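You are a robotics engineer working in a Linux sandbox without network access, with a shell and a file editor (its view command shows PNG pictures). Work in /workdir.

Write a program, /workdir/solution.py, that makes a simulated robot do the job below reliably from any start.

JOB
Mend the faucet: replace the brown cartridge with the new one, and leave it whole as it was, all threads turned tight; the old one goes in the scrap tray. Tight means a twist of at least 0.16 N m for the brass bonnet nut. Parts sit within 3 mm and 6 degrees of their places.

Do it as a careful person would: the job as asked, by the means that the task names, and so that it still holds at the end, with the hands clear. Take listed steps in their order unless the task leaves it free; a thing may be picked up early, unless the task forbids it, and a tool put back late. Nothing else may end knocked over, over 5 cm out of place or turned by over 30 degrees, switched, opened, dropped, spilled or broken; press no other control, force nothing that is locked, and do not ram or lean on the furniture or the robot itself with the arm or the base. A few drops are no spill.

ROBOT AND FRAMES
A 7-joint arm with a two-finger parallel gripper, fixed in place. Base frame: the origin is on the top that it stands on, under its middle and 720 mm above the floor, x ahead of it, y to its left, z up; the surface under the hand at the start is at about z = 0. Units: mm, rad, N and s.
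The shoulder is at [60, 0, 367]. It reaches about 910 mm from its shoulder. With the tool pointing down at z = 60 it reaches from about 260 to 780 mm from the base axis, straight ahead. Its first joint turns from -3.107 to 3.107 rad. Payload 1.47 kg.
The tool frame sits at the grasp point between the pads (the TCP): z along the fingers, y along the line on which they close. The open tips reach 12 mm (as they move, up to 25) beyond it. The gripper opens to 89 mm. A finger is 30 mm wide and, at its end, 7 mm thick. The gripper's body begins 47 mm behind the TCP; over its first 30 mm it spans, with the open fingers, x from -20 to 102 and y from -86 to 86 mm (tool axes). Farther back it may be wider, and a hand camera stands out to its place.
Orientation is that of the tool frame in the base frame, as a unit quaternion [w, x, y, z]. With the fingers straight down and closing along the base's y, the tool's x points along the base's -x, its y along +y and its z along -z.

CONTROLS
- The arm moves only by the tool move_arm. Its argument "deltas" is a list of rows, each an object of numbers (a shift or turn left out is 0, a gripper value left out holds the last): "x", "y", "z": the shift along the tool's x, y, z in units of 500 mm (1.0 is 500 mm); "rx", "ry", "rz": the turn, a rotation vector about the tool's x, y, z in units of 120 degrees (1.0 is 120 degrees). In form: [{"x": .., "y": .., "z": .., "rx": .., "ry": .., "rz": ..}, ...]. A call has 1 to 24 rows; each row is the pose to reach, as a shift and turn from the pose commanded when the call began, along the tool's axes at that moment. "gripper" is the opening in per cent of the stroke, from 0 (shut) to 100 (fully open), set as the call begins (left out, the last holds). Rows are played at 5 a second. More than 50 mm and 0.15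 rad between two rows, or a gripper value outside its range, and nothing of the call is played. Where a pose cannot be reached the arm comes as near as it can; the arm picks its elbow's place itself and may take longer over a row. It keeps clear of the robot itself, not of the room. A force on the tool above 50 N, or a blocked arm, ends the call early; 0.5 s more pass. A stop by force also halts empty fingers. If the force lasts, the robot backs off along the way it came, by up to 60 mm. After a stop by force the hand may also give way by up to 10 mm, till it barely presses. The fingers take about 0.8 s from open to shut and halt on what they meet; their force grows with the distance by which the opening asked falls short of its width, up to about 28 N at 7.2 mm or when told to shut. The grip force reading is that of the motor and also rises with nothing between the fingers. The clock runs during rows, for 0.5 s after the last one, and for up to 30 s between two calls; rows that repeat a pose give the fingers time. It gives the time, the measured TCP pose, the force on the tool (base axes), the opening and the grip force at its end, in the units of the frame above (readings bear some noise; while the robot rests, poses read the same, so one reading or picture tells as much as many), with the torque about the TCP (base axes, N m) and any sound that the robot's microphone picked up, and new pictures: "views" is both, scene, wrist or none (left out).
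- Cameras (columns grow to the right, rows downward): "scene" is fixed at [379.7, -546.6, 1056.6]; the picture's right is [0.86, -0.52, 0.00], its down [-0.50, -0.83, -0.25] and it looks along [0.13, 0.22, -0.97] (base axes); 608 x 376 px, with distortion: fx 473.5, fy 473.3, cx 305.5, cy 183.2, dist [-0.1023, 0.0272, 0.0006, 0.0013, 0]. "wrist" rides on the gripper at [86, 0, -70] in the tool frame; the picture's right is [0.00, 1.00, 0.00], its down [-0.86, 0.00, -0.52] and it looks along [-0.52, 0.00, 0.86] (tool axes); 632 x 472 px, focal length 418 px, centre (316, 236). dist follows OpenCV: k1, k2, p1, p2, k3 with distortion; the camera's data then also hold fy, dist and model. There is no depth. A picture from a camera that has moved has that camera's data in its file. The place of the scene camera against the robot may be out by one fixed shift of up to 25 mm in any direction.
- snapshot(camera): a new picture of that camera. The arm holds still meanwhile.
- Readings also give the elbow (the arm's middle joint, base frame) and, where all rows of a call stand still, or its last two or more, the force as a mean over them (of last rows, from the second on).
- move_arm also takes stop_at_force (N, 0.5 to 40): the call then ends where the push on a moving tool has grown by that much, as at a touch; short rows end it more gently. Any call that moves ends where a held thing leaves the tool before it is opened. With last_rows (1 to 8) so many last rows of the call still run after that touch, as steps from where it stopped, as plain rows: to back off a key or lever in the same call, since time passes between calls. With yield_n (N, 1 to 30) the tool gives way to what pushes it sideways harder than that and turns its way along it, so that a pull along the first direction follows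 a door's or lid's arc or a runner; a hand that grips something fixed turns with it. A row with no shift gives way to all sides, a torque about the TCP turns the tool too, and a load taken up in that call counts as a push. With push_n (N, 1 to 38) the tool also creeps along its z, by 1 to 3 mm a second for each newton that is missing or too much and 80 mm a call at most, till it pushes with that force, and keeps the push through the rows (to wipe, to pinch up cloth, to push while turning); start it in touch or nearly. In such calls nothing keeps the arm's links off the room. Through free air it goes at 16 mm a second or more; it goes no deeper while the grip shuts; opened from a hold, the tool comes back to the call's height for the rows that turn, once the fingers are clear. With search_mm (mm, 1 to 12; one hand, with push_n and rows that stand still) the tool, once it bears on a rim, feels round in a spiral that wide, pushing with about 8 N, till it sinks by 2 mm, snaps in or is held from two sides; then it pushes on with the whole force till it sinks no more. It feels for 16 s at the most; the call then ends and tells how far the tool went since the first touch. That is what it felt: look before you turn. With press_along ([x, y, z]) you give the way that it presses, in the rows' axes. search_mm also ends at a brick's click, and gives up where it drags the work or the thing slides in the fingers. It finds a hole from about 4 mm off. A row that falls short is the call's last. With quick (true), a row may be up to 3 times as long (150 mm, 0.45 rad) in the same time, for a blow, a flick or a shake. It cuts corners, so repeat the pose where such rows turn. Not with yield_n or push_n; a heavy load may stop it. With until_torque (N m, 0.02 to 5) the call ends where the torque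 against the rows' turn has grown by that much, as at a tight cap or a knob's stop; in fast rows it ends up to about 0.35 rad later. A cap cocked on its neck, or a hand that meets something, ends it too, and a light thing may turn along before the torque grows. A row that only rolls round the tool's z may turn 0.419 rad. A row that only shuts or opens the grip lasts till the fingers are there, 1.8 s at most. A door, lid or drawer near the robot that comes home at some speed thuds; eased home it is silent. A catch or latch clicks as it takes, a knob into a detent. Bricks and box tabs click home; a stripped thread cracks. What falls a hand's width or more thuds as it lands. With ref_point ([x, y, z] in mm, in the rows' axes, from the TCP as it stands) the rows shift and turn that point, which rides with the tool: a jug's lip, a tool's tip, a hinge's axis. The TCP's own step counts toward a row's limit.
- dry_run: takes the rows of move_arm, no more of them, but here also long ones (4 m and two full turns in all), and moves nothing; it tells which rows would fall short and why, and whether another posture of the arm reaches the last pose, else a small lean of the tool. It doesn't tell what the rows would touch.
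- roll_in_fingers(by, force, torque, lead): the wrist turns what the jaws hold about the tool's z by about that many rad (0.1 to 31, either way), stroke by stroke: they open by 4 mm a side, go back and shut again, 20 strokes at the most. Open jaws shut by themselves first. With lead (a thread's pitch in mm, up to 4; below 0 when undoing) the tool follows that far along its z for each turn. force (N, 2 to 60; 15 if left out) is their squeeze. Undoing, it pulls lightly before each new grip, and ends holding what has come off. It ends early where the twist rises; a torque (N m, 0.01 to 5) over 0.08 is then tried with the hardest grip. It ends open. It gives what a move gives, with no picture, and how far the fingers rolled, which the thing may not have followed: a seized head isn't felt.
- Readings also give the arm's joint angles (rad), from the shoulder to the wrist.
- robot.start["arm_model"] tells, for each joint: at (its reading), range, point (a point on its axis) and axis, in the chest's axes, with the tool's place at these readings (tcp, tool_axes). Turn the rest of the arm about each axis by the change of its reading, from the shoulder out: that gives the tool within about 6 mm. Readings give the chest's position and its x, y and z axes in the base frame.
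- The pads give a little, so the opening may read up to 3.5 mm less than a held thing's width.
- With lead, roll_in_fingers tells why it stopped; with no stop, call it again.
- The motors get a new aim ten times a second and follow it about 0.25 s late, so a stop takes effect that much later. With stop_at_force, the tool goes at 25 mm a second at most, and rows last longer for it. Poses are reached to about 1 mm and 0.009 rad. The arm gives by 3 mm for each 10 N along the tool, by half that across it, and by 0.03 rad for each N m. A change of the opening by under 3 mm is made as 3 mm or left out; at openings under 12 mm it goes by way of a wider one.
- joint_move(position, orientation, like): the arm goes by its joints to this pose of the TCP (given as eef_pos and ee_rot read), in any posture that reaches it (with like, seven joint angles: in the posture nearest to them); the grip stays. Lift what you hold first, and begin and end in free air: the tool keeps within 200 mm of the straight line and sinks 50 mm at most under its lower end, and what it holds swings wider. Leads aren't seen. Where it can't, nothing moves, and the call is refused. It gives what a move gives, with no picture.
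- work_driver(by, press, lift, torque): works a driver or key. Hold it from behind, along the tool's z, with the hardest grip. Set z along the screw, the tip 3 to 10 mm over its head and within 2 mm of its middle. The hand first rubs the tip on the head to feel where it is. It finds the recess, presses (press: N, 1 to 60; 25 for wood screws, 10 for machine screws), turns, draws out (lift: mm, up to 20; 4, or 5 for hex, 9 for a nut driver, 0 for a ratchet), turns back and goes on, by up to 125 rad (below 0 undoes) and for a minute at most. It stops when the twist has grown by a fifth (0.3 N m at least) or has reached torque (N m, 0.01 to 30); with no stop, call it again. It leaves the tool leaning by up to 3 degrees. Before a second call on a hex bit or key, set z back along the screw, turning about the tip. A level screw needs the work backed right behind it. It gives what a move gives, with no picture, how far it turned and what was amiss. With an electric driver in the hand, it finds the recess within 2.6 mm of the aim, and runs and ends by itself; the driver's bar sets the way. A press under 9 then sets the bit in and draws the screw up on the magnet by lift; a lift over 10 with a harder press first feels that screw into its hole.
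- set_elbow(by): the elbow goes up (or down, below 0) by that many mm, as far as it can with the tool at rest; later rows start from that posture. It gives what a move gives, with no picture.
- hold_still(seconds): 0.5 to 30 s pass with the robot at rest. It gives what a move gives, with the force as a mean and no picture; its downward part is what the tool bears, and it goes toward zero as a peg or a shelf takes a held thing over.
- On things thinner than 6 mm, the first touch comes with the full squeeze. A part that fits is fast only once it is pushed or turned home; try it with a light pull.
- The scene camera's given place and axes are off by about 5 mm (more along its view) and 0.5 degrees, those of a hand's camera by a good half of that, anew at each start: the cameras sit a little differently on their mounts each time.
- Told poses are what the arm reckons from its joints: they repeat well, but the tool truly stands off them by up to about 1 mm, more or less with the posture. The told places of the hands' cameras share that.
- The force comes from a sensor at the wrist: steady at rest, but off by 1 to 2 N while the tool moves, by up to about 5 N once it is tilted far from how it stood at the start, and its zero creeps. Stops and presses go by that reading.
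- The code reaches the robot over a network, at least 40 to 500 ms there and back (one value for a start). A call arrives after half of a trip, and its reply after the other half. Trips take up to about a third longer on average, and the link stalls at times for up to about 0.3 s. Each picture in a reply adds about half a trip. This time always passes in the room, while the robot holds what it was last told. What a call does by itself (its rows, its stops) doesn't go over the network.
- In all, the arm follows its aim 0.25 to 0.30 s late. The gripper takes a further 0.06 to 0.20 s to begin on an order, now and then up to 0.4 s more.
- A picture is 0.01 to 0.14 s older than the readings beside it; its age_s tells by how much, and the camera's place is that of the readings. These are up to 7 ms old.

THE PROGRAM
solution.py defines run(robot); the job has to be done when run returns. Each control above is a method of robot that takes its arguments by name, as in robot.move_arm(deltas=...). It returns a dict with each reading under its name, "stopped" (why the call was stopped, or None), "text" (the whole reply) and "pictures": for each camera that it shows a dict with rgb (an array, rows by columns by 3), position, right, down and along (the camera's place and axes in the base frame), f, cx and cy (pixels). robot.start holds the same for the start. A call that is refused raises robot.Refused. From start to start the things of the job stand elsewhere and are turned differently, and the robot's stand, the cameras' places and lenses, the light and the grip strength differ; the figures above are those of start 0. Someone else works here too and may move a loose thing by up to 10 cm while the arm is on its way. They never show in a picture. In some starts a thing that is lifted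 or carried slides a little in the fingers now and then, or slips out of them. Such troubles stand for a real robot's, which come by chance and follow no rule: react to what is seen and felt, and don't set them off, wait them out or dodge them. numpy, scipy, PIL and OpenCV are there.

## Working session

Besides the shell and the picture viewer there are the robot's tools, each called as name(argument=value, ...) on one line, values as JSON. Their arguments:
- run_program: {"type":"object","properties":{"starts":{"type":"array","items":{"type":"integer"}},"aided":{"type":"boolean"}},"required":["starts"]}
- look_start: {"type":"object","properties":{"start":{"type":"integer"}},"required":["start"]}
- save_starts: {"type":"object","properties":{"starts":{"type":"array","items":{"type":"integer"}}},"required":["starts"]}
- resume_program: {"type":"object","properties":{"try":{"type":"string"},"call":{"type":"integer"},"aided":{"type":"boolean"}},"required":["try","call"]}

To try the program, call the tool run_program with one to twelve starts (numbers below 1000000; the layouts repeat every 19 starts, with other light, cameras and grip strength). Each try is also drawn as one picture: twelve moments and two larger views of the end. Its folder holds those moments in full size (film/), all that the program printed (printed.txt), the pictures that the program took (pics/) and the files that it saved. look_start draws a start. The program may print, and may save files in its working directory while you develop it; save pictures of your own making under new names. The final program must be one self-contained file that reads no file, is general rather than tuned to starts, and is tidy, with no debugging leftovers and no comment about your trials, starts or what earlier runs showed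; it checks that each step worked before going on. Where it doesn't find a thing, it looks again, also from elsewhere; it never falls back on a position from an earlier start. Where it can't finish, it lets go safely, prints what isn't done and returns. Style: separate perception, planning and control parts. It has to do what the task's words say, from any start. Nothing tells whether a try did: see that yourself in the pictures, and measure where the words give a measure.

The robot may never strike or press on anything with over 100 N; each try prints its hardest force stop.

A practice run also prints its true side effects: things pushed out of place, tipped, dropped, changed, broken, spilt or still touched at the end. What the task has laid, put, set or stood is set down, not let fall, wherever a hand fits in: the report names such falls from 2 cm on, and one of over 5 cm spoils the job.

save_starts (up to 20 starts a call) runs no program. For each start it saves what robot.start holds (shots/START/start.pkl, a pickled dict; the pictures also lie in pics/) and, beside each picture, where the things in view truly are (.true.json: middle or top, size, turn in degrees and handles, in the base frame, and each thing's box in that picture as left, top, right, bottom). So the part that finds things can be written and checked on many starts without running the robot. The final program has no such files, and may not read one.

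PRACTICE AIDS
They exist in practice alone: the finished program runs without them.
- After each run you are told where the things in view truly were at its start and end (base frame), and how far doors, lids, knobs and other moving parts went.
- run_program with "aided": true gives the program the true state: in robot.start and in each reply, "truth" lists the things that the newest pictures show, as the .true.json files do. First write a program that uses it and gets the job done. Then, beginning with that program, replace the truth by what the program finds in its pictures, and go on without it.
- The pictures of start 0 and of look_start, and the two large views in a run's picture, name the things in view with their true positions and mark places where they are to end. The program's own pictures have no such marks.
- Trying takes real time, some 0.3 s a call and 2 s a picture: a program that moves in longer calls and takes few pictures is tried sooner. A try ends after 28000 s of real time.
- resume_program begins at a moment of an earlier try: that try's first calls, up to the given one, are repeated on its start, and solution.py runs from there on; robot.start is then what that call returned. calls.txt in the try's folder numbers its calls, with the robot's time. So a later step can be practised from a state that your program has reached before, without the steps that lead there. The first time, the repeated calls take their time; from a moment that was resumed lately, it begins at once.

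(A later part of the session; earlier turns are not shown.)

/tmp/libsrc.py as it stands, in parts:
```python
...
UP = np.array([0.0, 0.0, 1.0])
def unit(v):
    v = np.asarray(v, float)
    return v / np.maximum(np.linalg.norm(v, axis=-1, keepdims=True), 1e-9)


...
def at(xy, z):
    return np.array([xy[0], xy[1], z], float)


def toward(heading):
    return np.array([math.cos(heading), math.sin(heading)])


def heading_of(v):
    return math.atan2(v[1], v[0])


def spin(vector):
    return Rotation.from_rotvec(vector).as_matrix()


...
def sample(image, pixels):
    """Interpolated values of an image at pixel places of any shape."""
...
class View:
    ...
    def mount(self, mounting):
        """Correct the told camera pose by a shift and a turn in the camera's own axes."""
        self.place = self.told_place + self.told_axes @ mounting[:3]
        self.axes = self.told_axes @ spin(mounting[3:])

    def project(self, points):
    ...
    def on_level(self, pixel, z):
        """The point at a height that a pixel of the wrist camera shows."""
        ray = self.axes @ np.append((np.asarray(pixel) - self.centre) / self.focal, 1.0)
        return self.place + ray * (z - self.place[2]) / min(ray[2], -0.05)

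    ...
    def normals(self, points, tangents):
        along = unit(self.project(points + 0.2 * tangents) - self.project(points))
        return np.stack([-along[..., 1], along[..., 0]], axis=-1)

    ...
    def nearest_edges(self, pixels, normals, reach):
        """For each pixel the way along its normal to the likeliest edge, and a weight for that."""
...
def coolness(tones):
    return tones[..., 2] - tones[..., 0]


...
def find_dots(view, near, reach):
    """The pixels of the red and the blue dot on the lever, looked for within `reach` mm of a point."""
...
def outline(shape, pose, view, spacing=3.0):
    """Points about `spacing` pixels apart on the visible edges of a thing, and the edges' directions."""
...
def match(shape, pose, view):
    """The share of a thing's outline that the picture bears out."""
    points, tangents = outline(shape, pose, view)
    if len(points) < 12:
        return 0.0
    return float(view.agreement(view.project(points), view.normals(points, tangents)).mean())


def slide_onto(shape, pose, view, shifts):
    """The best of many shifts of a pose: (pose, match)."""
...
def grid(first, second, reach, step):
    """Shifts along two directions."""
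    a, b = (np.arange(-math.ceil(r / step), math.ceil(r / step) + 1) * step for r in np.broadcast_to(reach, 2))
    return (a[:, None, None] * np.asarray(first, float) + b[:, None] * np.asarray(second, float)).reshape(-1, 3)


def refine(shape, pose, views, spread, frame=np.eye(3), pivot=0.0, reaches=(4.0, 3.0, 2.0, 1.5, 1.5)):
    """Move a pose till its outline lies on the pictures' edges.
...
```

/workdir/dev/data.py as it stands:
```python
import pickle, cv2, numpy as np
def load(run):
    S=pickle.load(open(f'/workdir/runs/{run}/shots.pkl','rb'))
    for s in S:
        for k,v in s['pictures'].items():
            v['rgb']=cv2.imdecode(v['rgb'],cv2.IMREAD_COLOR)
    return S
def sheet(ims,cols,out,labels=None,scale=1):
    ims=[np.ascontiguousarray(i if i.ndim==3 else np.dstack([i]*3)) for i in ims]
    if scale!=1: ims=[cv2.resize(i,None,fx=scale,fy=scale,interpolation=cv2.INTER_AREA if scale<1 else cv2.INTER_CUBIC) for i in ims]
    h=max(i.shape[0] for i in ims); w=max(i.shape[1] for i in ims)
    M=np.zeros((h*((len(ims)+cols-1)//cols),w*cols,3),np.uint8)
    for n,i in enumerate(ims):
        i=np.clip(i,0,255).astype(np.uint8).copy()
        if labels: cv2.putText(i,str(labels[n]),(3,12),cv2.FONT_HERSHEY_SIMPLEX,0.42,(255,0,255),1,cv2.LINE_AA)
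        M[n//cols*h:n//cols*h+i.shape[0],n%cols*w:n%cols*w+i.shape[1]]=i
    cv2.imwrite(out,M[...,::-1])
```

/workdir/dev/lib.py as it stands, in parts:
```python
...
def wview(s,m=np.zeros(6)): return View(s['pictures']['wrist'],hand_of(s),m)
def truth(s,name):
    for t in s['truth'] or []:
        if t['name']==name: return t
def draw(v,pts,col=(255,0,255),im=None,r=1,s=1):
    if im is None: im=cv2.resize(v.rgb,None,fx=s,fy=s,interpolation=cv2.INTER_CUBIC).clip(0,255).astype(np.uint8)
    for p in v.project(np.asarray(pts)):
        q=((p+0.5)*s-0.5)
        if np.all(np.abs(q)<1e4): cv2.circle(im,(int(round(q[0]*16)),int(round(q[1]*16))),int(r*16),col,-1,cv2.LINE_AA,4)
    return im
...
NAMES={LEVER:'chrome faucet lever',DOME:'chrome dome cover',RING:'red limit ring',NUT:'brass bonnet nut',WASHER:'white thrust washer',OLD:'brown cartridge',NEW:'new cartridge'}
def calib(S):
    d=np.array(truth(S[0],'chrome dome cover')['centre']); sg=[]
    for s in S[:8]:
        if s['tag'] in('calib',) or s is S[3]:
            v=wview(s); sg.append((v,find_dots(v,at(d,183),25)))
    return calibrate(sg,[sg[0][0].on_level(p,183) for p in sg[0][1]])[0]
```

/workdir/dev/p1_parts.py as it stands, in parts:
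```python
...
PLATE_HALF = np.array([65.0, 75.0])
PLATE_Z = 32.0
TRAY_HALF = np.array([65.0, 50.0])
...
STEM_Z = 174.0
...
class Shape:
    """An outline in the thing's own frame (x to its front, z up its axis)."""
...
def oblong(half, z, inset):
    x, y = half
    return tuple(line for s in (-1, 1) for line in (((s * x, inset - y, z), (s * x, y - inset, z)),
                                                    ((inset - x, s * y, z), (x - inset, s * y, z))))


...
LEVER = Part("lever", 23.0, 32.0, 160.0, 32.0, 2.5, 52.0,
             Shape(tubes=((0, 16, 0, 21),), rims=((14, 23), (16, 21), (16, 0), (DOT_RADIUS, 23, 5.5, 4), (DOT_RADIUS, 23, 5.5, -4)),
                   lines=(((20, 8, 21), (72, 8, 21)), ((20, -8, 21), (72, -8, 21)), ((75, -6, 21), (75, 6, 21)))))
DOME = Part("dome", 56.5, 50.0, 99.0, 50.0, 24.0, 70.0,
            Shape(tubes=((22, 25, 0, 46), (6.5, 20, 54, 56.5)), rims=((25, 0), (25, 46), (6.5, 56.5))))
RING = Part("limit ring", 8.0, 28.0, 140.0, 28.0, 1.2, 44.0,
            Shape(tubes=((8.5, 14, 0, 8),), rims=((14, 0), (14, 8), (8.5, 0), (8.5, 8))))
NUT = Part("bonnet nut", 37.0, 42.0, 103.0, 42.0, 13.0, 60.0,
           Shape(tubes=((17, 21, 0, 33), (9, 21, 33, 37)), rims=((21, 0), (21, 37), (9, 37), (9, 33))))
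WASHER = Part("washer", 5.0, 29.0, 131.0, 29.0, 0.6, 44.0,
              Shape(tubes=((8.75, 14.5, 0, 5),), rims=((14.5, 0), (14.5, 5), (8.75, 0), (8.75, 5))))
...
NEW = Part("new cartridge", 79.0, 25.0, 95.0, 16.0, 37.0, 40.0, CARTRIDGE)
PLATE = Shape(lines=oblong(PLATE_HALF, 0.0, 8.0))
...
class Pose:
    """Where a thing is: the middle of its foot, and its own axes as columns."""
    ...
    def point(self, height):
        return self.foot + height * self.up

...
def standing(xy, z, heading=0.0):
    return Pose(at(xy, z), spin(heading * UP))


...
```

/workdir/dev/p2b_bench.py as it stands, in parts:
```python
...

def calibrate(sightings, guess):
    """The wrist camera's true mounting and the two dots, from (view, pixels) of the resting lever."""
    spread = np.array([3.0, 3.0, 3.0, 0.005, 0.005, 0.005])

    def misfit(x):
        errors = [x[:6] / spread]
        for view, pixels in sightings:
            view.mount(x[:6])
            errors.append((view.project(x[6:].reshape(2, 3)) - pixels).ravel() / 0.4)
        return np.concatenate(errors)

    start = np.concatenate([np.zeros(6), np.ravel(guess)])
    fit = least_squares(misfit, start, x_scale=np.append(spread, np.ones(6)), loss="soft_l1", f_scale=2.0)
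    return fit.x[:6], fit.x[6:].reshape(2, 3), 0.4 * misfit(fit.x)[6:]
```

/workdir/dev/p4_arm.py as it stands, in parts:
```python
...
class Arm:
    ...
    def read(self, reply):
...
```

```bash
cd /workdir/dev; cat > t4.py <<'EOF'
from lib import *
import sys
for run in ('013_start1','013_start3','013_start5','013_start18'):
    S=load(run); d=np.array(truth(S[0],'chrome dome cover')['centre']); m=calib(S)
    h=math.radians(truth(S[0],'faucet body')['yaw']-90); P0=standing(d,35,h)
    E=[];D=[]
    for n,s in enumerate(S[:30]):
        if n<3 or not(s['tag'] in('survey','calib','hover lever','hover dome','grip limit ring','lift bonnet nut','hover washer')): continue
        v=wview(s,m)
        p,_=slide_onto(PLATE,P0,v,grid([1,0,0],[0,1,0],5,0.7))
        p=refine(PLATE,p,[v],[5,5,10,0.01,0.01,.05])
        pts,tan=outline(PLATE,p,v,6); px=v.project(pts); nr=v.normals(pts,tan); off,w=v.nearest_edges(px,nr,1.5)
        k=(w>0.7)&(np.abs(off)<1)
        E.append((s['tag'],v,(pts[k]-p.foot)@p.axes,px[k]+off[k,None]*nr[k],nr[k]))
        if s['tag'] in('survey','calib','hover lever'): D.append((s['tag'],v,find_dots(v,at(d,183),25)))
    for free in ([],['f'],['f','k']):
        def res(x,show=False):
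            out=[x[:3]/5,x[3:6]/0.01,[x[18]/(0.1 if 'f' in free else 1e-6),x[19]/(1 if 'k' in free else 1e-6),x[20]/0.003,x[21]/0.003]]
            P=Pose(x[12:15],spin([x[20],x[21],0])@spin(UP*x[15]))
            for t,v,loc,px,nr in E:
                v.mount(x[:6]); v.focal=np.ones(2)*417.7*(1+x[18]); v.distortion=[x[19],0,0,0,0]
                r=((v.project((loc+np.sign(loc)*[x[16],x[17],0])@P.axes.T+P.foot)-px)*nr).sum(1); out.append(r*0.5)
                if show: print(t[:9],round(float(r.std()),2),end='; ')
            for t,v,px in D:
                r=(v.project(x[6:12].reshape(2,3))-px).ravel(); out.append(r/0.3)
                if show: print(r.reshape(2,2).mean(0),end='')
            return np.concatenate(out)
        x0=np.concatenate([m,*[D[0][1].on_level(p,183) for p in D[0][2]],P0.foot,[h,0,0,0,0,0,0]])
        f=least_squares(res,x0,x_scale='jac'); x=f.x
        print(run,free,'cost',round(f.cost,1),'t',x[:3],'r',np.degrees(x[3:6]),'f%',round(100*x[18],2),'k',round(x[19],4),'plate',x[12:15]-at(d,0),x[16:18],np.degrees(x[20:22]),'dotz',x[[8,11]]); res(x,True); print()
EOF
python3 t4.py
```

```text
013_start1 [] cost 52.3 t [ 3.43 -0.98 -0.75] r [-0.   -0.02  0.12] f% 0.0 k 0.0 plate [-0.63 -0.76 35.97] [-0.06  0.11] [0.05 0.03] dotz [182.58 182.74]
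survey 0.19; calib 0.58; calib 1.02; calib 0.58; hover lev 0.57; hover dom 0.28; grip limi 0.31; lift bonn 0.35; hover was 0.28; [-0.02  0.01][-0.08 -0.44][0.35 0.06][ 0.34 -0.16][-0.35  0.58]
013_start1 ['f'] cost 51.7 t [ 3.43 -0.69 -1.51] r [ 0.06 -0.02  0.12] f% 0.53 k 0.0 plate [-0.63 -0.77 36.25] [-0.24 -0.11] [0.04 0.02] dotz [182.81 182.98]
survey 0.19; calib 0.59; calib 0.97; calib 0.59; hover lev 0.59; hover dom 0.28; grip limi 0.27; lift bonn 0.35; hover was 0.29; [-0.02 -0.03][-0.06 -0.44][0.35 0.03][ 0.33 -0.15][-0.35  0.59]
013_start1 ['f', 'k'] cost 51.2 t [ 3.43 -0.5  -1.88] r [ 0.09 -0.02  0.12] f% 0.66 k 0.0089 plate [-0.63 -0.77 36.58] [-0.41 -0.28] [0.04 0.02] dotz [182.98 183.15]
survey 0.21; calib 0.57; calib 0.92; calib 0.56; hover lev 0.6; hover dom 0.3; grip limi 0.28; lift bonn 0.34; hover was 0.31; [-0.02 -0.06][-0.06 -0.44][0.36 0.09][ 0.33 -0.16][-0.35  0.57]
013_start3 [] cost 85.3 t [1.33 3.68 3.69] r [ 0.68 -0.01 -0.2 ] f% -0.0 k -0.0 plate [ 0.07 -0.26 36.09] [0.18 0.24] [-0.03  0.13] dotz [185.39 185.5 ]
survey 0.94; calib 0.19; calib 0.66; calib 0.37; hover lev 0.9; hover dom 0.64; grip limi 1.1; lift bonn 0.2; hover was 0.83; [ 0.06 -0.38][-0.27 -0.09][-0.46  0.07][ 0.   -0.08][0.49 0.13]
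013_start3 ['f'] cost 70.6 t [1.36 2.29 7.33] r [ 0.39 -0.02 -0.16] f% -2.62 k -0.0 plate [ 0.13 -0.17 34.41] [1.14 1.45] [-0.    0.11] dotz [184.28 184.38]
survey 0.64; calib 0.3; calib 1.1; calib 0.38; hover lev 0.83; hover dom 0.59; grip limi 0.75; lift bonn 0.28; hover was 0.76; [ 0.05 -0.2 ][-0.35 -0.09][-0.46  0.21][ 0.09 -0.11][0.49 0.09]
013_start3 ['f', 'k'] cost 57.9 t [1.37 1.21 9.22] r [ 0.16 -0.02 -0.13] f% -3.41 k -0.0439 plate [ 0.08 -0.17 32.19] [2.26 2.71] [-0.    0.08] dotz [183.32 183.4 ]
survey 0.19; calib 0.21; calib 1.37; calib 0.27; hover lev 0.68; hover dom 0.43; grip limi 0.6; lift bonn 0.13; hover was 0.59; [ 0.05 -0.04][-0.36 -0.05][-0.47 -0.03][ 0.05 -0.06][0.53 0.13]
013_start5 [] cost 53.4 t [-0.39 -0.94 -1.75] r [ 0.12  0.19 -0.38] f% 0.0 k 0.0 plate [ 0.38 -0.96 35.87] [-0.02  0.18] [-0.06 -0.21] dotz [182.25 182.47]
survey 0.19; calib 1.02; calib 0.33; calib 0.65; hover lev 0.36; hover dom 0.25; grip limi 0.24; lift bonn 0.71; hover was 0.3; [0.21 0.06][-0.45 -0.29][ 0.39 -0.1 ][-0.04 -0.31][0.25 0.66]
013_start5 ['f'] cost 52.9 t [-0.39 -0.66 -2.54] r [ 0.18  0.19 -0.39] f% 0.54 k 0.0 plate [ 0.37 -0.96 36.17] [-0.2  -0.04] [-0.07 -0.2 ] dotz [182.48 182.7 ]
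survey 0.15; calib 1.01; calib 0.28; calib 0.64; hover lev 0.38; hover dom 0.26; grip limi 0.2; lift bonn 0.73; hover was 0.31; [0.21 0.03][-0.44 -0.29][ 0.39 -0.12][-0.06 -0.3 ][0.26 0.66]
013_start5 ['f', 'k'] cost 51.7 t [-0.4  -0.35 -3.06] r [ 0.24  0.19 -0.39] f% 0.72 k 0.0138 plate [ 0.37 -0.97 36.7 ] [-0.46 -0.33] [-0.06 -0.19] dotz [182.75 182.97]
survey 0.2; calib 1.0; calib 0.2; calib 0.63; hover lev 0.39; hover dom 0.25; grip limi 0.21; lift bonn 0.7; hover was 0.33; [ 0.2  -0.02][-0.44 -0.3 ][ 0.39 -0.04][-0.04 -0.32][0.25 0.66]
013_start18 [] cost 116.7 t [ 1.27 -4.8   8.96] r [-0.32  0.22 -0.25] f% 0.0 k 0.0 plate [ 0.37  0.43 35.63] [0.31 0.23] [-0.08 -0.02] dotz [181.89 182.13]
survey 0.39; calib 0.45; calib 0.76; calib 0.58; hover lev 0.63; hover dom 1.26; grip limi 0.55; lift bonn 0.34; hover was 0.66; [0.2  0.13][-0.72 -0.17][0.22 0.02][ 0.33 -1.02][0.25 1.2 ]
013_start18 ['f'] cost 108.9 t [ 1.28 -3.79  6.5 ] r [-0.11  0.21 -0.24] f% 1.78 k 0.0 plate [ 0.4   0.47 36.57] [-0.31 -0.5 ] [-0.05 -0.04] dotz [182.72 182.97]
survey 0.24; calib 0.48; calib 0.63; calib 0.62; hover lev 0.68; hover dom 1.21; grip limi 0.34; lift bonn 0.36; hover was 0.72; [ 0.2  -0.01][-0.66 -0.16][ 0.22 -0.06][ 0.28 -1.  ][0.25 1.23]
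013_start18 ['f', 'k'] cost 103.5 t [ 1.27 -3.18  5.52] r [ 0.01  0.21 -0.25] f% 2.11 k 0.0273 plate [ 0.4   0.47 37.6 ] [-0.8  -1.05] [-0.04 -0.06] dotz [183.28 183.53]
survey 0.12; calib 0.36; calib 0.42; calib 0.46; hover lev 0.75; hover dom 1.14; grip limi 0.33; lift bonn 0.33; hover was 0.78; [ 0.21 -0.11][-0.68 -0.18][0.23 0.13][ 0.3  -1.03][0.25 1.18]
```

```bash
cd /workdir/dev; sed -i 's/^PLATE_Z = 32.0/PLATE_Z = 36.0/' p1_parts.py; python3 - <<'EOF'
s=open('p2b_bench.py').read()
a=s.index('def calibrate')
s=s[:a]+'''def calibrate(sightings, marks):
    """The wrist camera's true mounting, from (view, pixels) of fixed marks whose heights are known.

    Gives the mounting, the marks' places and the error that is left, in pixels.
    """
    spread = np.array([3.0, 3.0, 5.0, 0.004, 0.004, 0.004])
    noise = np.where(marks[:, 2:] > STEM_Z, 0.4, 1.0)

    def misfit(x):
        places = x[6:].reshape(-1, 3)
        errors = [x[:6] / spread, (places[:, 2] - marks[:, 2]) / 0.7]
        for view, pixels in sightings:
            view.mount(x[:6])
            errors.append(((view.project(places) - pixels) / noise).ravel())
        return np.concatenate(errors)

    fit = least_squares(misfit, np.append(np.zeros(6), marks), x_scale=np.append(spread, np.ones(marks.size)),
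                        loss="soft_l1", f_scale=1.5)
    return fit.x[:6], fit.x[6:].reshape(-1, 3), float(np.abs(misfit(fit.x)).mean())
'''
open('p2b_bench.py','w').write(s)
s=open('lib.py').read()
a=s.index('def calib(S)')
s=s[:a]+'''def calib(S,show=False):
    d=np.array(truth(S[0],'chrome dome cover')['centre']); sg=[]; P0=standing(d,36,math.radians(truth(S[0],'faucet body')['yaw']-90))
    C=np.array([[a*65,b*75,0] for a in(-1,1) for b in(-1,1)],float)
    for s in S[:8]:
        if s['tag'] in('calib','hover lever') or s is S[3]:
            v=wview(s); p,_=slide_onto(PLATE,P0,v,grid([1,0,0],[0,1,0],10,1)); p=refine(PLATE,p,[v],[10,10,15,.02,.02,.05])
            sg.append((v,np.vstack([find_dots(v,at(d,183),25),v.project(C@p.axes.T+p.foot)])))
    marks=np.vstack([[sg[0][0].on_level(p,182.8) for p in sg[0][1][:2]],C@P0.axes.T+P0.foot])
    m,marks,e=calibrate(sg,marks)
    if show: print(m[:3],np.degrees(m[3:]),marks[:,2],marks[2:].mean(0)-P0.foot,e)
    return m
def tpose(s,part,S=None):
    t=truth(s,NAMES[part]); c=np.array(t['centre']); h=math.radians(t['yaw']-90)
    if part is LEVER: c[:2]-=29.7*toward(h); return standing(c,max(c[2]-9,12) if t['tilt']>2 else c[2]-11.5,h)
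    return standing(c,12 if t['foot_top_z'][0]<13 else c[2]-part.height/2,h)
def zoom(v,shape,pose,h,s=3,half=70,half_y=None,spacing=5):
    c=v.project(pose.point(h)); hy=half_y or half
    im=draw(v,outline(shape,pose,v,spacing)[0],r=1.2,s=s) if shape else draw(v,np.zeros((0,3)),s=s)
    im=cv2.copyMakeBorder(im,200*s,200*s,200*s,200*s,cv2.BORDER_CONSTANT); x,y=((c+200)*s).astype(int)
    return im[y-hy*s:y+hy*s,x-half*s:x+half*s]
RUNS=('013_start1','013_start3','013_start5','013_start18')
'''
open('lib.py','w').write(s)
EOF
cat > t5.py <<'EOF'
from lib import *
for run in RUNS: calib(load(run),True)
S=load(RUNS[0]); m=calib(S); ims=[]
for part,idx,half in ((RING,(19,21),60),(WASHER,(29,31),60),(NUT,(25,26),100),(NEW,(37,38),120),(DOME,(15,16),130),(LEVER,(10,11),130)):
  for i in idx:
    s=S[i]; v=wview(s,m); p=tpose(s,part); print(s['tag'],p.foot,end=' ')
    p,_=slide_onto(part.shape,p,v,grid([1,0,0],[0,1,0],2,.4)); p=refine(part.shape,p,[v],[2,2,.3,.002,.002,.02]); print(p.foot,match(part.shape,p,v))
    im=zoom(v,part.shape,p,part.height*.6,4,half); ims.append(cv2.resize(im,(600,600),interpolation=cv2.INTER_AREA))
sheet(ims[:6],3,'/tmp/a.png');sheet(ims[6:],3,'/tmp/b.png')
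EOF
python3 t5.py
```

```text
[ 3.4  -0.87  0.14] [ 0.   -0.01  0.07] [182.75 182.79  36.08  35.98  35.76  36.06] [-0.64 -0.73 -0.03] 0.48993208387110226
[1.36 0.27 2.39] [-0.02 -0.02 -0.15] [182.83 182.88  36.    35.96  36.07  35.93] [-0.03 -0.04 -0.01] 0.34016304349480136
[-0.17 -0.34 -0.79] [ 0.22  0.13 -0.15] [182.61 182.98  35.94  35.65  35.75  36.17] [ 0.67 -0.94 -0.12] 0.576566370220394
[ 1.27 -3.52 10.53] [-0.13  0.23 -0.13] [183.12 183.18  35.99  35.74  35.53  35.29] [-0.34 -0.55 -0.36] 0.98410487393841
lift limit ring [ 212. -272.  194.] [ 211.5  -271.23  193.16] 0.6094470900331999
put limit ring [ 115. -405.   12.] [ 114.45 -405.46   11.83] 0.9276079403562062
lift washer [ 212.  -270.   193.5] [ 211.12 -270.53  193.5 ] 0.5853260526583769
put washer [ 456. -189.   12.] [ 455.08 -189.1    11.7 ] 0.9525944607668242
carry bonnet nut [ 414.  -354.    25.5] [ 413.01 -354.86   23.96] 0.8566081937198882
put bonnet nut [ 414. -354.   12.] [ 412.97 -355.01   11.43] 0.8813160979693805
hover new cartridge [ 742. -166.   12.] [ 740.43 -166.16   11.97] 0.714707504647464
grip new cartridge [ 742. -166.   12.] [ 739.79 -166.67   11.48] 0.6280100633109165
carry dome [ 326.   -401.     27.75] [ 325.09 -401.68   27.48] 0.6508112792964214
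put dome [ 326. -401.   12.] [ 324.91 -401.37   11.92] 0.7425113175959123
carry lever [ 352.28 -220.13   27.  ] [ 351.09 -220.37   26.67] 0.5857594064728913
put lever [ 350.28 -220.13   12.5 ] [ 350.09 -220.77   11.76] 0.7375915902906823
```

View /tmp/a.png

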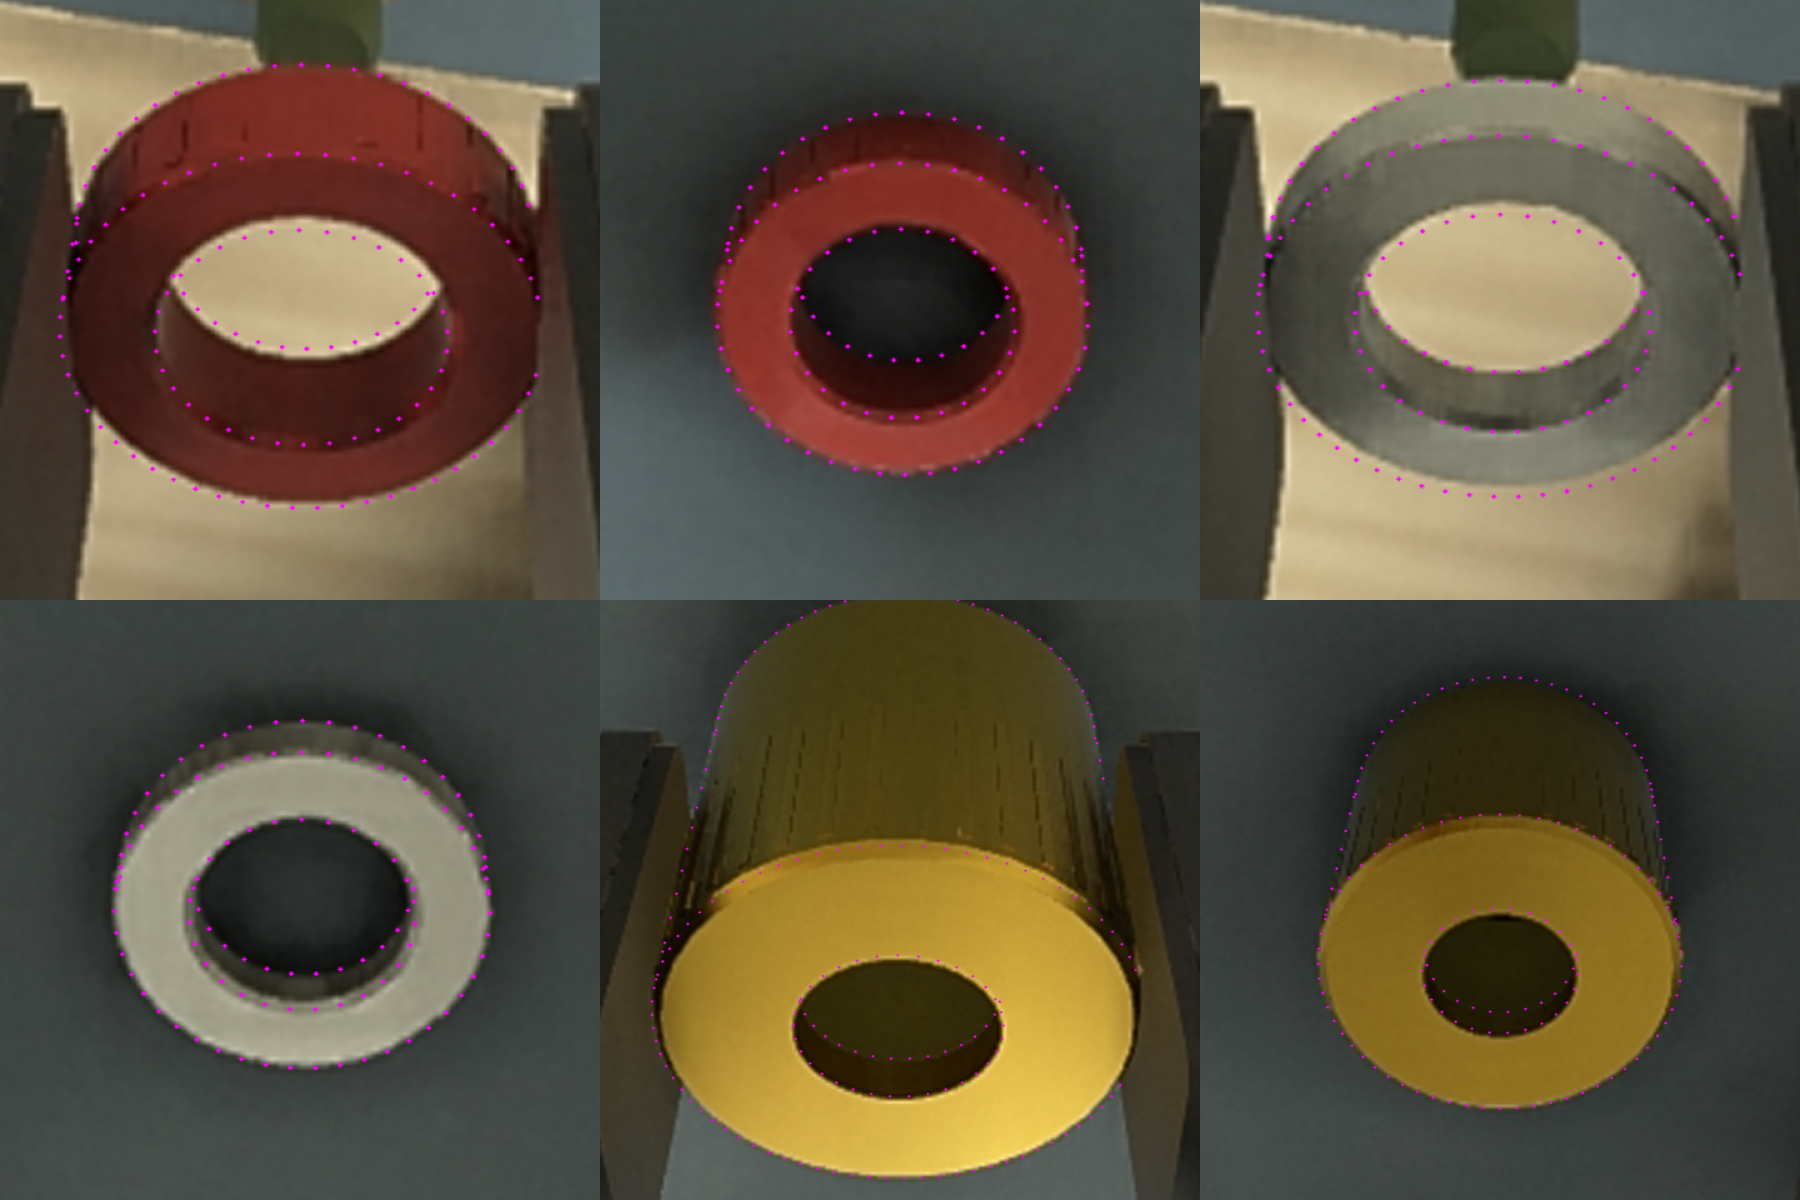

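View /tmp/b.png

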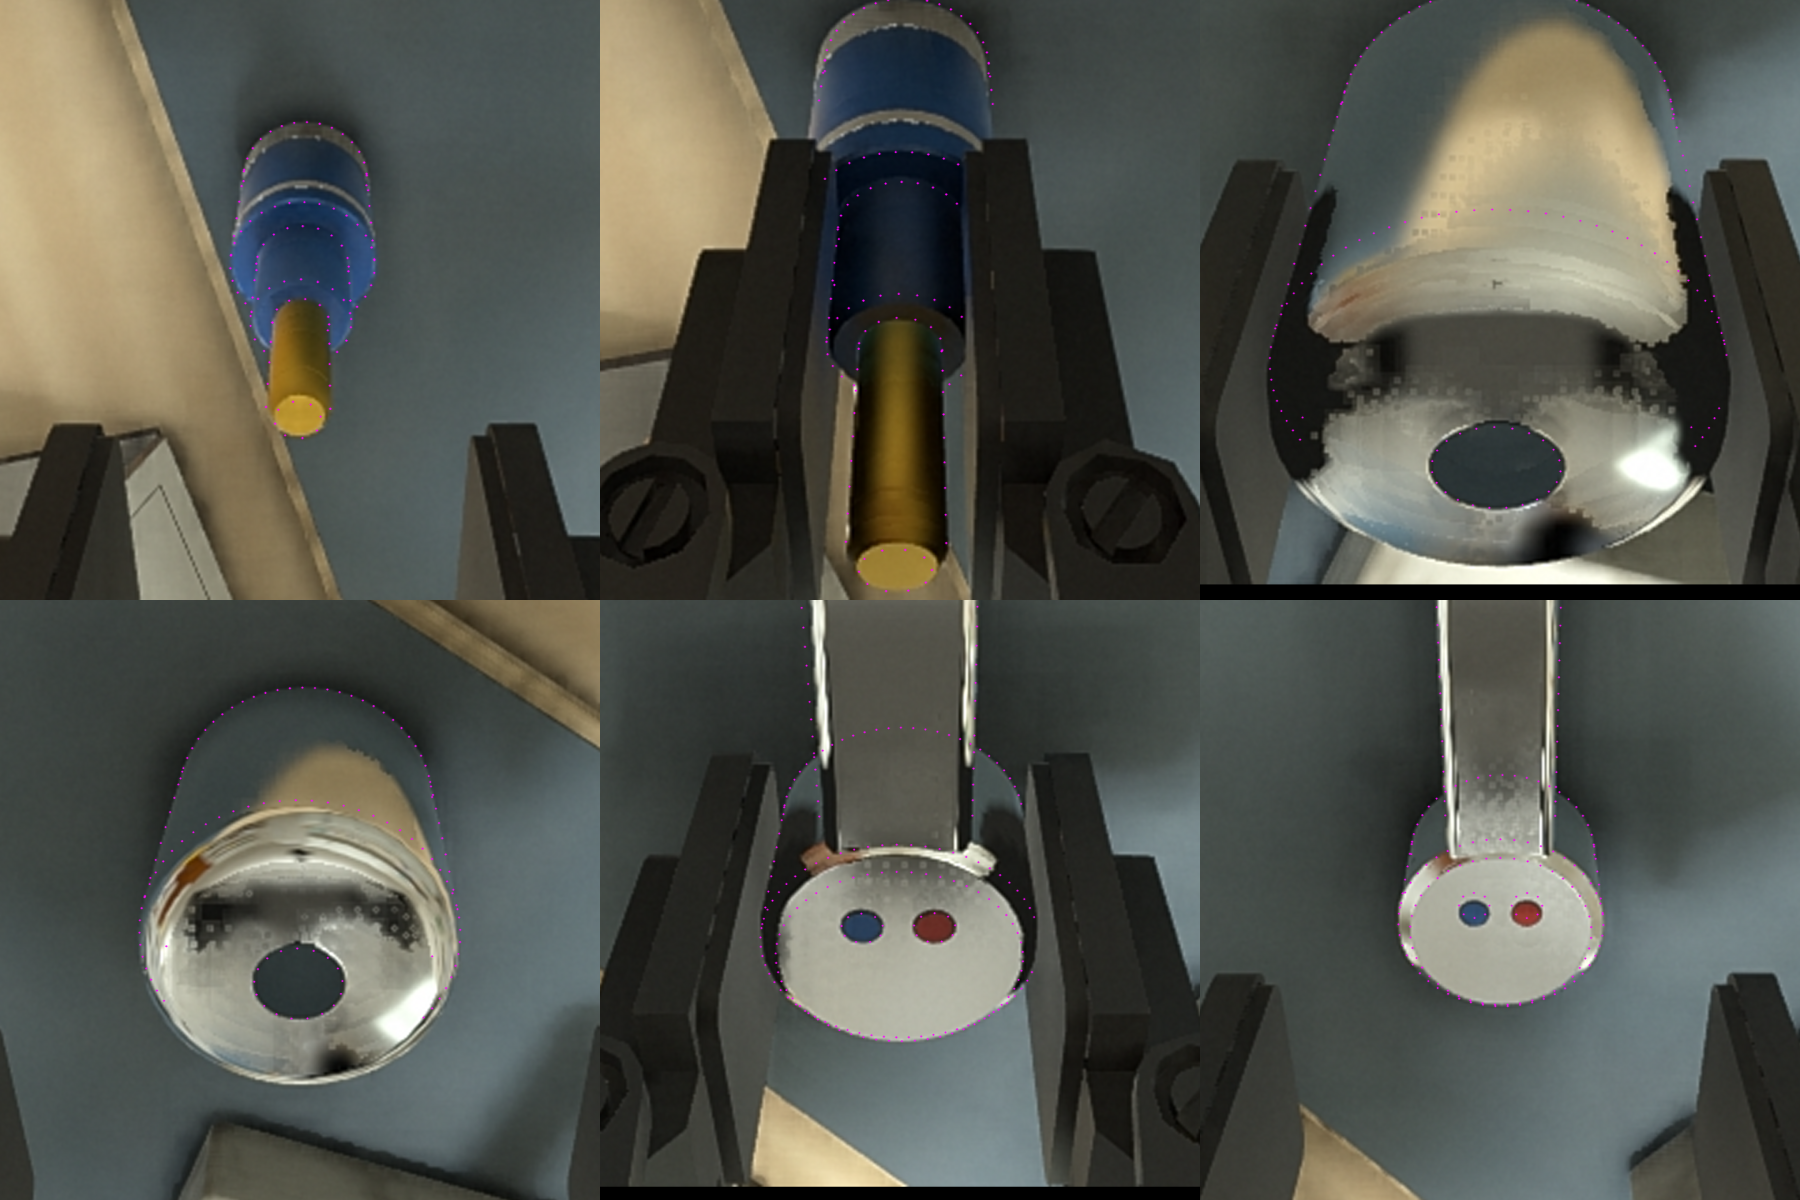

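```bash
cd /workdir/dev; cat > t6.py <<'EOF'
from lib import *
import dataclasses
D=[(S,calib(S)) for S in map(load,RUNS)]
SH={
RING:Shape(tubes=((8.8, 14, 0.4, 7.6),), rims=((13.7, 0.3), (13.7, 7.7), (9, 0.3), (9, 7.7))),
WASHER:Shape(tubes=((8.8, 14.5, 0.3, 4.7),), rims=((14.3, .2), (14.3, 4.8), (9, .2), (9, 4.8))),
NUT:Shape(tubes=((17, 21, 0, 36), (9, 20, 33, 37)), rims=((21, 0), (20.6, 36.5), (9, 37))),
NEW:Shape(tubes=((0, 12.5, 0, 36), (0, 8, 36, 54), (0, 4.3, 54, 77.5)), rims=((12.5, 0),(12.5,7),(12.5,27),(12.5,29), (12.5, 36), (8, 36), (8, 54), (4.3, 54), (3.3, 79))),
DOME:Shape(tubes=((22, 25, 0, 48), (6.5, 20, 54, 56.5)), rims=((25, 0), (24, 51), (6.5, 56.5))),
LEVER:LEVER.shape}
for part,shape in SH.items():
    obs=[]
    for S,m in D:
        for s in S:
            k=s['tag'].split()[0]
            if s['tag'].endswith(part.name) and k in('put','hover','grip') and truth(s,NAMES[part]) and truth(s,NAMES[part])['foot_top_z'][0]<13 and truth(s,NAMES[part])['tilt']<2:
                v=wview(s,m); p=tpose(s,part); p.foot[2]=12; obs.append([v,slide_onto(shape,p,v,grid([1,0,0],[0,1,0],3,.4))[0]])
    for it in range(6):
        for o in obs: o[1]=refine(shape,Pose(at(o[1].foot,12),o[1].axes),[o[0]],[2,2,.03,0,0,.02*(part is LEVER)],reaches=(2.,1.5))
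        rims=[];info=[];lines=[]
        def reg(sh,dirs,n):
            A=[];b=[];W=[]
            for v,p in obs:
                pts,tan=outline(sh,p,v,2.)
                if sh.tubes and sh.rims: 
                    loc=(pts-p.foot)@p.axes; k=np.abs((tan@p.axes)[:,2])<.5; pts,tan=pts[k],tan[k]
                if not len(pts): continue
                px=v.project(pts); nr=v.normals(pts,tan); off,w=v.nearest_edges(px,nr,3. if it<2 else 1.5)
                A.append(np.column_stack([((v.project(pts+0.01*d@p.axes.T)-px)*nr).sum(1)/0.01 for d in dirs((pts-p.foot)@p.axes)])); b.append(off); W.append(w/(1+(off/1.)**2))
            A,b,W=np.vstack(A),np.concatenate(b),np.concatenate(W)
            return np.linalg.solve(A.T*W@A+20*np.eye(n),A.T@(W*b)),W.mean()
        for r in shape.rims:
            mid=at(r[2:] or (0,0),0)
            x,w=reg(Shape(tubes=shape.tubes,rims=(r,)),lambda l:[unit((l-mid)*[1,1,0]),0*l+UP]+([0*l+[1,0,0]] if r[2:] else []),3 if r[2:] else 2)
            if r[2:]: rims.append((r[0]+x[0],23,r[2]+x[2],r[3]))
            else: rims.append((r[0]+x[0],r[1]+(x[1] if r[1]<part.height else 0)))
            info.append(w)
        for a,b in shape.lines:
            a,b=np.array(a,float),np.array(b,float); n=unit(np.cross(b-a,UP))
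            x,w=reg(Shape(lines=((a,b),)),lambda l:[n*(1-((l-a)@(b-a)/((b-a)@(b-a))))[:,None],n*((l-a)@(b-a)/((b-a)@(b-a)))[:,None]],2)
            lines.append((tuple(a+n*x[0]),tuple(b+n*x[1]))); info.append(w)
        shape=dataclasses.replace(shape,rims=tuple(rims),lines=tuple(lines))
    print(part.name,len(obs),[tuple(np.round(r,2).tolist()) for r in shape.rims],np.round(shape.lines,1).tolist(),np.array(info))
    print('   z free',np.array([refine(shape,p,[v],[3,3,3,0,0,0]).foot[2]-12 for v,p in obs]).round(1),np.array([match(shape,p,v) for v,p in obs]))
EOF
python3 t6.py
```

```text
Traceback (most recent call last):
  File "/workdir/dev/t6.py", line 15, in <module>
    k=s['tag'].split()[0]
      ~~~~~~~~~~~~~~~~^^^
IndexError: list index out of range
```

```bash
cd /workdir/dev; sed -i "s/k=s\['tag'\].split()\[0\]/k=s['tag'].split(' ')[0]/" t6.py; python3 t6.py
```

```text
limit ring 12 [(14.11, 0.48), (13.96, 7.82), (8.32, 0.54), (8.67, 8.0)] [] [0.77 0.67 0.73 0.61]
   z free [ 0.1  0.4 -0.2  1.8  1.8  1.7  0.2  0.5 -0.6 -1.  -0.3 -1.1] [0.93 0.92 0.79 0.93 0.94 0.81 0.93 0.94 0.84 0.94 0.94 0.78]
washer 12 [(14.41, 0.29), (14.45, 4.9), (8.45, 0.72), (8.31, 4.53)] [] [0.75 0.73 0.76 0.81]
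   z free [ 0.   0.2 -0.1  1.8  2.1  1.3 -0.1 -0.1  0.3 -1.1 -0.7 -1.5] [0.96 0.96 0.82 0.96 0.95 0.8  0.96 0.95 0.84 0.95 0.95 0.74]
bonnet nut 12 [(20.99, 1.02), (20.86, 36.09), (8.69, 37.0)] [] [0.68 0.71 0.8 ]
   z free [ 0.3  0.4  0.3  1.   1.  -0.3 -0.   0.   0.3 -1.4 -1.4 -1. ] [0.95 0.95 0.94 0.94 0.94 0.74 0.93 0.94 0.9  0.92 0.92 0.78]Traceback (most recent call last):
  File "/workdir/dev/t6.py", line 34, in <module>
    x,w=reg(Shape(tubes=shape.tubes,rims=(r,)),lambda l:[unit((l-mid)*[1,1,0]),0*l+UP]+([0*l+[1,0,0]] if r[2:] else []),3 if r[2:] else 2)
        ~~~^^^^^^^^^^^^^^^^^^^^^^^^^^^^^^^^^^^^^^^^^^^^^^^^^^^^^^^^^^^^^^^^^^^^^^^^^^^^^^^^^^^^^^^^^^^^^^^^^^^^^^^^^^^^^^^^^^^^^^^^^^^^^^^
  File "/workdir/dev/t6.py", line 30, in reg
    A,b,W=np.vstack(A),np.concatenate(b),np.concatenate(W)
          ~~~~~~~~~^^^
    return _nx.concatenate(arrs, 0, dtype=dtype, casting=casting)
           ~~~~~~~~~~~~~~~^^^^^^^^^^^^^^^^^^^^^^^^^^^^^^^^^^^^^^^
ValueError: need at least one array to concatenate
```

```bash
cd /workdir/dev; cat > t7.py <<'EOF'
from lib import *
# joint bundle on mat edges (survey views), plate edges, dots: mounting, f, k1, cx, cy
for run in RUNS:
    S=load(run); d=np.array(truth(S[0],'chrome dome cover')['centre']); m=calib(S)
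    h=math.radians(truth(S[0],'faucet body')['yaw']-90); P0=standing(d,36,h)
    b=[truth(s,'faucet parts board') for s in S[:6] if truth(s,'faucet parts board')][0]
    M0=standing(b['centre'],12,math.radians(b['yaw']-90)); MAT=Shape(lines=oblong((146,396),0,10))
    E=[];D=[]
    for n,s in enumerate(S[:8]):
        if n<1: continue
        v=wview(s,m)
        for kind,(shape,Q) in enumerate(((PLATE,P0),(MAT,M0))):
            if kind==0 and n<3: continue
            if kind==1 and n>3: continue
            p,_=slide_onto(shape,Q,v,grid([1,0,0],[0,1,0],5,0.7))
            p=refine(shape,p,[v],[5,5,10,0.01,0.01,.05])
            pts,tan=outline(shape,p,v,6); px=v.project(pts); nr=v.normals(pts,tan)
            if kind==0:
                off,w=v.nearest_edges(px,nr,1.5); k=(w>0.7)&(np.abs(off)<1)
            else:
                st=np.arange(-9,9.01,.25); c=coolness(sample(v.tones,px[:,None]+st[:,None]*nr[:,None])); g=np.abs(c[:,6:]-c[:,:-6]); off=st[3:-3][g.argmax(1)]; k=g.max(1)>0.12
            loc=((pts-p.foot)@p.axes); al=np.abs(tan@p.axes)
            E.append((kind,v,loc[k],(np.sign(loc)*(al<.5)*[1,1,0])[k],px[k]+off[k,None]*nr[k],nr[k]))
        if n>=3: D.append((v,find_dots(v,at(d,183),25)))
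    for free in ([],['f'],['k'],['f','k'],['f','k','c']):
        def res(x,show=False):
            out=[x[:3]/5,x[3:6]/0.01,[x[18]/(0.1 if 'f' in free else 1e-6),x[19]/(1 if 'k' in free else 1e-6),(x[14]-36)/.5,x[16]/.2,(x[8]-182.8)/.5],x[24:26]/(10 if 'c' in free else 1e-4)]
            Ps=[Pose(x[12:15],spin(UP*x[15])),standing(x[20:22],12,x[22])]
            for kind,v,loc,sg,px,nr in E:
                P=Ps[kind]
                v.mount(x[:6]); v.focal=np.ones(2)*417.7*(1+x[18]); v.distortion=[x[19],0,0,0,0]; v.centre=np.array([316,236])+x[24:26]
                r=((v.project((loc+sg*([x[16],x[16],0] if kind==0 else [x[17],x[23],0]))@P.axes.T+P.foot)-px)*nr).sum(1); out.append(r*0.5)
                if show: print('PM'[kind],round(float(np.median(np.abs(r))),2),end='; ')
            for v,px in D: out.append((v.project(x[6:12].reshape(2,3))-px).ravel()/0.3)
            return np.concatenate(out)
        x0=np.concatenate([m,*[D[0][0].on_level(p,183) for p in D[0][1]],P0.foot,[h,0,0,0,0],M0.foot[:2],[heading_of(M0.front),0,0,0]])
        f=least_squares(res,x0,x_scale='jac',loss='soft_l1'); x=f.x
        print(run[4:],free,'cost',round(f.cost,1),'t',x[:3],'r',np.degrees(x[3:6]),'f%',round(100*x[18],2),'k',round(x[19],4),'c',x[24:26],'mat',x[[17,23]],x[[14,8]],end=' '); res(x,True); print()
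EOF
python3 t7.py
```

```text
start1 [] cost 72.1 t [ 3.34 -0.85  0.01] r [ 0.01  0.01 -0.01] f% 0.0 k -0.0 c [-0. -0.] mat [-1.26 -0.97] [ 36.01 182.83] M 0.21; M 0.25; P 0.18; M 0.14; P 0.36; P 0.21; P 0.31; P 0.45; 
start1 ['f'] cost 72.0 t [ 3.34 -0.87 -0.53] r [ 0.01  0.01 -0.02] f% 0.24 k -0.0 c [-0. -0.] mat [-1.42 -1.13] [ 36.   182.83] M 0.21; M 0.25; P 0.18; M 0.14; P 0.37; P 0.24; P 0.3; P 0.46; 
start1 ['k'] cost 72.1 t [ 3.35 -0.85  0.02] r [ 0.01  0.01 -0.01] f% 0.0 k -0.0002 c [-0. -0.] mat [-1.25 -0.96] [ 36.   182.83] M 0.21; M 0.25; P 0.18; M 0.14; P 0.36; P 0.21; P 0.31; P 0.45; 
start1 ['f', 'k'] cost 72.0 t [ 3.34 -0.87 -0.52] r [ 0.01  0.01 -0.02] f% 0.24 k -0.0001 c [-0. -0.] mat [-1.42 -1.13] [ 36.   182.83] M 0.21; M 0.25; P 0.18; M 0.14; P 0.37; P 0.24; P 0.3; P 0.45; 
start1 ['f', 'k', 'c'] cost 70.9 t [ 3.27 -0.92 -0.59] r [-0.04 -0.22 -0.01] f% 0.29 k -0.0034 c [-1.93  0.26] mat [-1.48 -1.21] [ 36.01 182.8 ] M 0.22; M 0.21; P 0.19; M 0.13; P 0.34; P 0.19; P 0.28; P 0.49; 
start3 [] cost 33.2 t [1.27 0.5  2.72] r [ 0.03  0.01 -0.2 ] f% 0.0 k 0.0 c [ 0. -0.] mat [ -0.69 436.12] [ 36.29 182.92] M 0.24; M 0.22; P 0.18; M 0.17; P 0.4; P 0.22; P 0.21; P 0.33; 
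start3 ['f'] cost 32.9 t [1.28 0.51 1.93] r [ 0.03  0.01 -0.2 ] f% 0.35 k 0.0 c [-0. -0.] mat [ -0.94 437.1 ] [ 36.3  182.96] M 0.23; M 0.26; P 0.14; M 0.18; P 0.39; P 0.19; P 0.23; P 0.33; 
start3 ['k'] cost 33.2 t [1.28 0.46 2.97] r [ 0.02  0.01 -0.19] f% 0.0 k -0.0057 c [ 0. -0.] mat [ -0.95 -90.36] [ 36.25 182.87] M 0.25; M 0.21; P 0.15; M 0.14; P 0.39; P 0.24; P 0.21; P 0.33; 
start3 ['f', 'k'] cost 32.6 t [1.29 0.48 1.84] r [ 0.02  0.   -0.19] f% 0.55 k -0.0083 c [ 0. -0.] mat [ -1.26 -69.48] [ 36.25 182.92] M 0.21; M 0.21; P 0.13; M 0.15; P 0.4; P 0.21; P 0.22; P 0.37; 
start3 ['f', 'k', 'c'] cost 32.6 t [1.29 0.46 1.91] r [ 0.1   0.04 -0.19] f% 0.53 k -0.0068 c [ 0.29 -0.6 ] mat [ -1.25 -49.09] [ 36.25 182.9 ] M 0.21; M 0.2; P 0.13; M 0.14; P 0.4; P 0.2; P 0.22; P 0.35; 
start5 [] cost 49.2 t [-0.16  0.22 -0.65] r [ 0.33  0.11 -0.25] f% -0.0 k -0.0 c [-0. -0.] mat [-1.29 -1.41] [ 35.64 183.  ] M 0.14; M 0.25; P 0.2; M 0.09; P 0.24; P 0.35; P 0.19; P 0.33; 
start5 ['f'] cost 48.1 t [-0.21  0.18  1.06] r [ 0.33  0.13 -0.27] f% -0.7 k -0.0 c [-0.  0.] mat [-0.85 -0.66] [ 35.67 182.9 ] M 0.12; M 0.16; P 0.15; M 0.11; P 0.21; P 0.38; P 0.23; P 0.3; 
start5 ['k'] cost 48.5 t [-0.18  0.17 -0.3 ] r [ 0.32  0.12 -0.25] f% -0.0 k -0.0048 c [-0.  0.] mat [-1.25 -1.01] [ 35.62 182.92] M 0.11; M 0.12; P 0.2; M 0.12; P 0.23; P 0.38; P 0.22; P 0.37; 
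start5 ['f', 'k'] cost 48.0 t [-0.21  0.16  0.88] r [ 0.32  0.13 -0.27] f% -0.55 k -0.0026 c [-0.  0.] mat [-0.93 -0.61] [ 35.66 182.88] M 0.11; M 0.1; P 0.17; M 0.12; P 0.24; P 0.38; P 0.22; P 0.33; 
start5 ['f', 'k', 'c'] cost 47.8 t [-0.24  0.21  0.64] r [ 0.24  0.05 -0.27] f% -0.48 k -0.0029 c [-0.62  0.73] mat [-0.93 -0.69] [ 35.67 182.92] M 0.13; M 0.14; P 0.19; M 0.11; P 0.25; P 0.39; P 0.25; P 0.32; 
start18 [] cost 43.3 t [ 1.63 -3.38  9.72] r [-0.03  0.09  0.08] f% 0.0 k 0.0 c [-0. -0.] mat [-1.14 -1.55] [ 36.3  182.93] M 0.16; M 0.33; P 0.28; M 0.18; P 0.23; P 0.16; P 0.34; P 0.38; 
start18 ['f'] cost 40.9 t [ 1.6  -3.48  7.09] r [-0.05  0.1   0.05] f% 1.29 k 0.0 c [-0. -0.] mat [-2.09 -2.4 ] [ 36.31 182.97] M 0.16; M 0.33; P 0.18; M 0.18; P 0.2; P 0.3; P 0.37; P 0.48; 
start18 ['k'] cost 43.0 t [ 1.61 -3.4   9.5 ] r [-0.04  0.1   0.06] f% 0.0 k 0.0049 c [-0. -0.] mat [-1.22 -1.56] [ 36.36 182.92] M 0.15; M 0.34; P 0.28; M 0.2; P 0.2; P 0.14; P 0.31; P 0.36; 
start18 ['f', 'k'] cost 40.4 t [ 1.58 -3.51  6.64] r [-0.05  0.11  0.02] f% 1.36 k 0.0067 c [-0. -0.] mat [-2.25 -2.45] [ 36.4  182.97] M 0.15; M 0.32; P 0.18; M 0.2; P 0.17; P 0.29; P 0.36; P 0.42; 
start18 ['f', 'k', 'c'] cost 40.1 t [ 1.55 -3.64  6.79] r [0.07 0.09 0.01] f% 1.3 k 0.0093 c [-0.16 -1.1 ] mat [-2.27 -2.45] [ 36.37 182.87] M 0.15; M 0.29; P 0.13; M 0.22; P 0.18; P 0.29; P 0.39; P 0.43; 
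```

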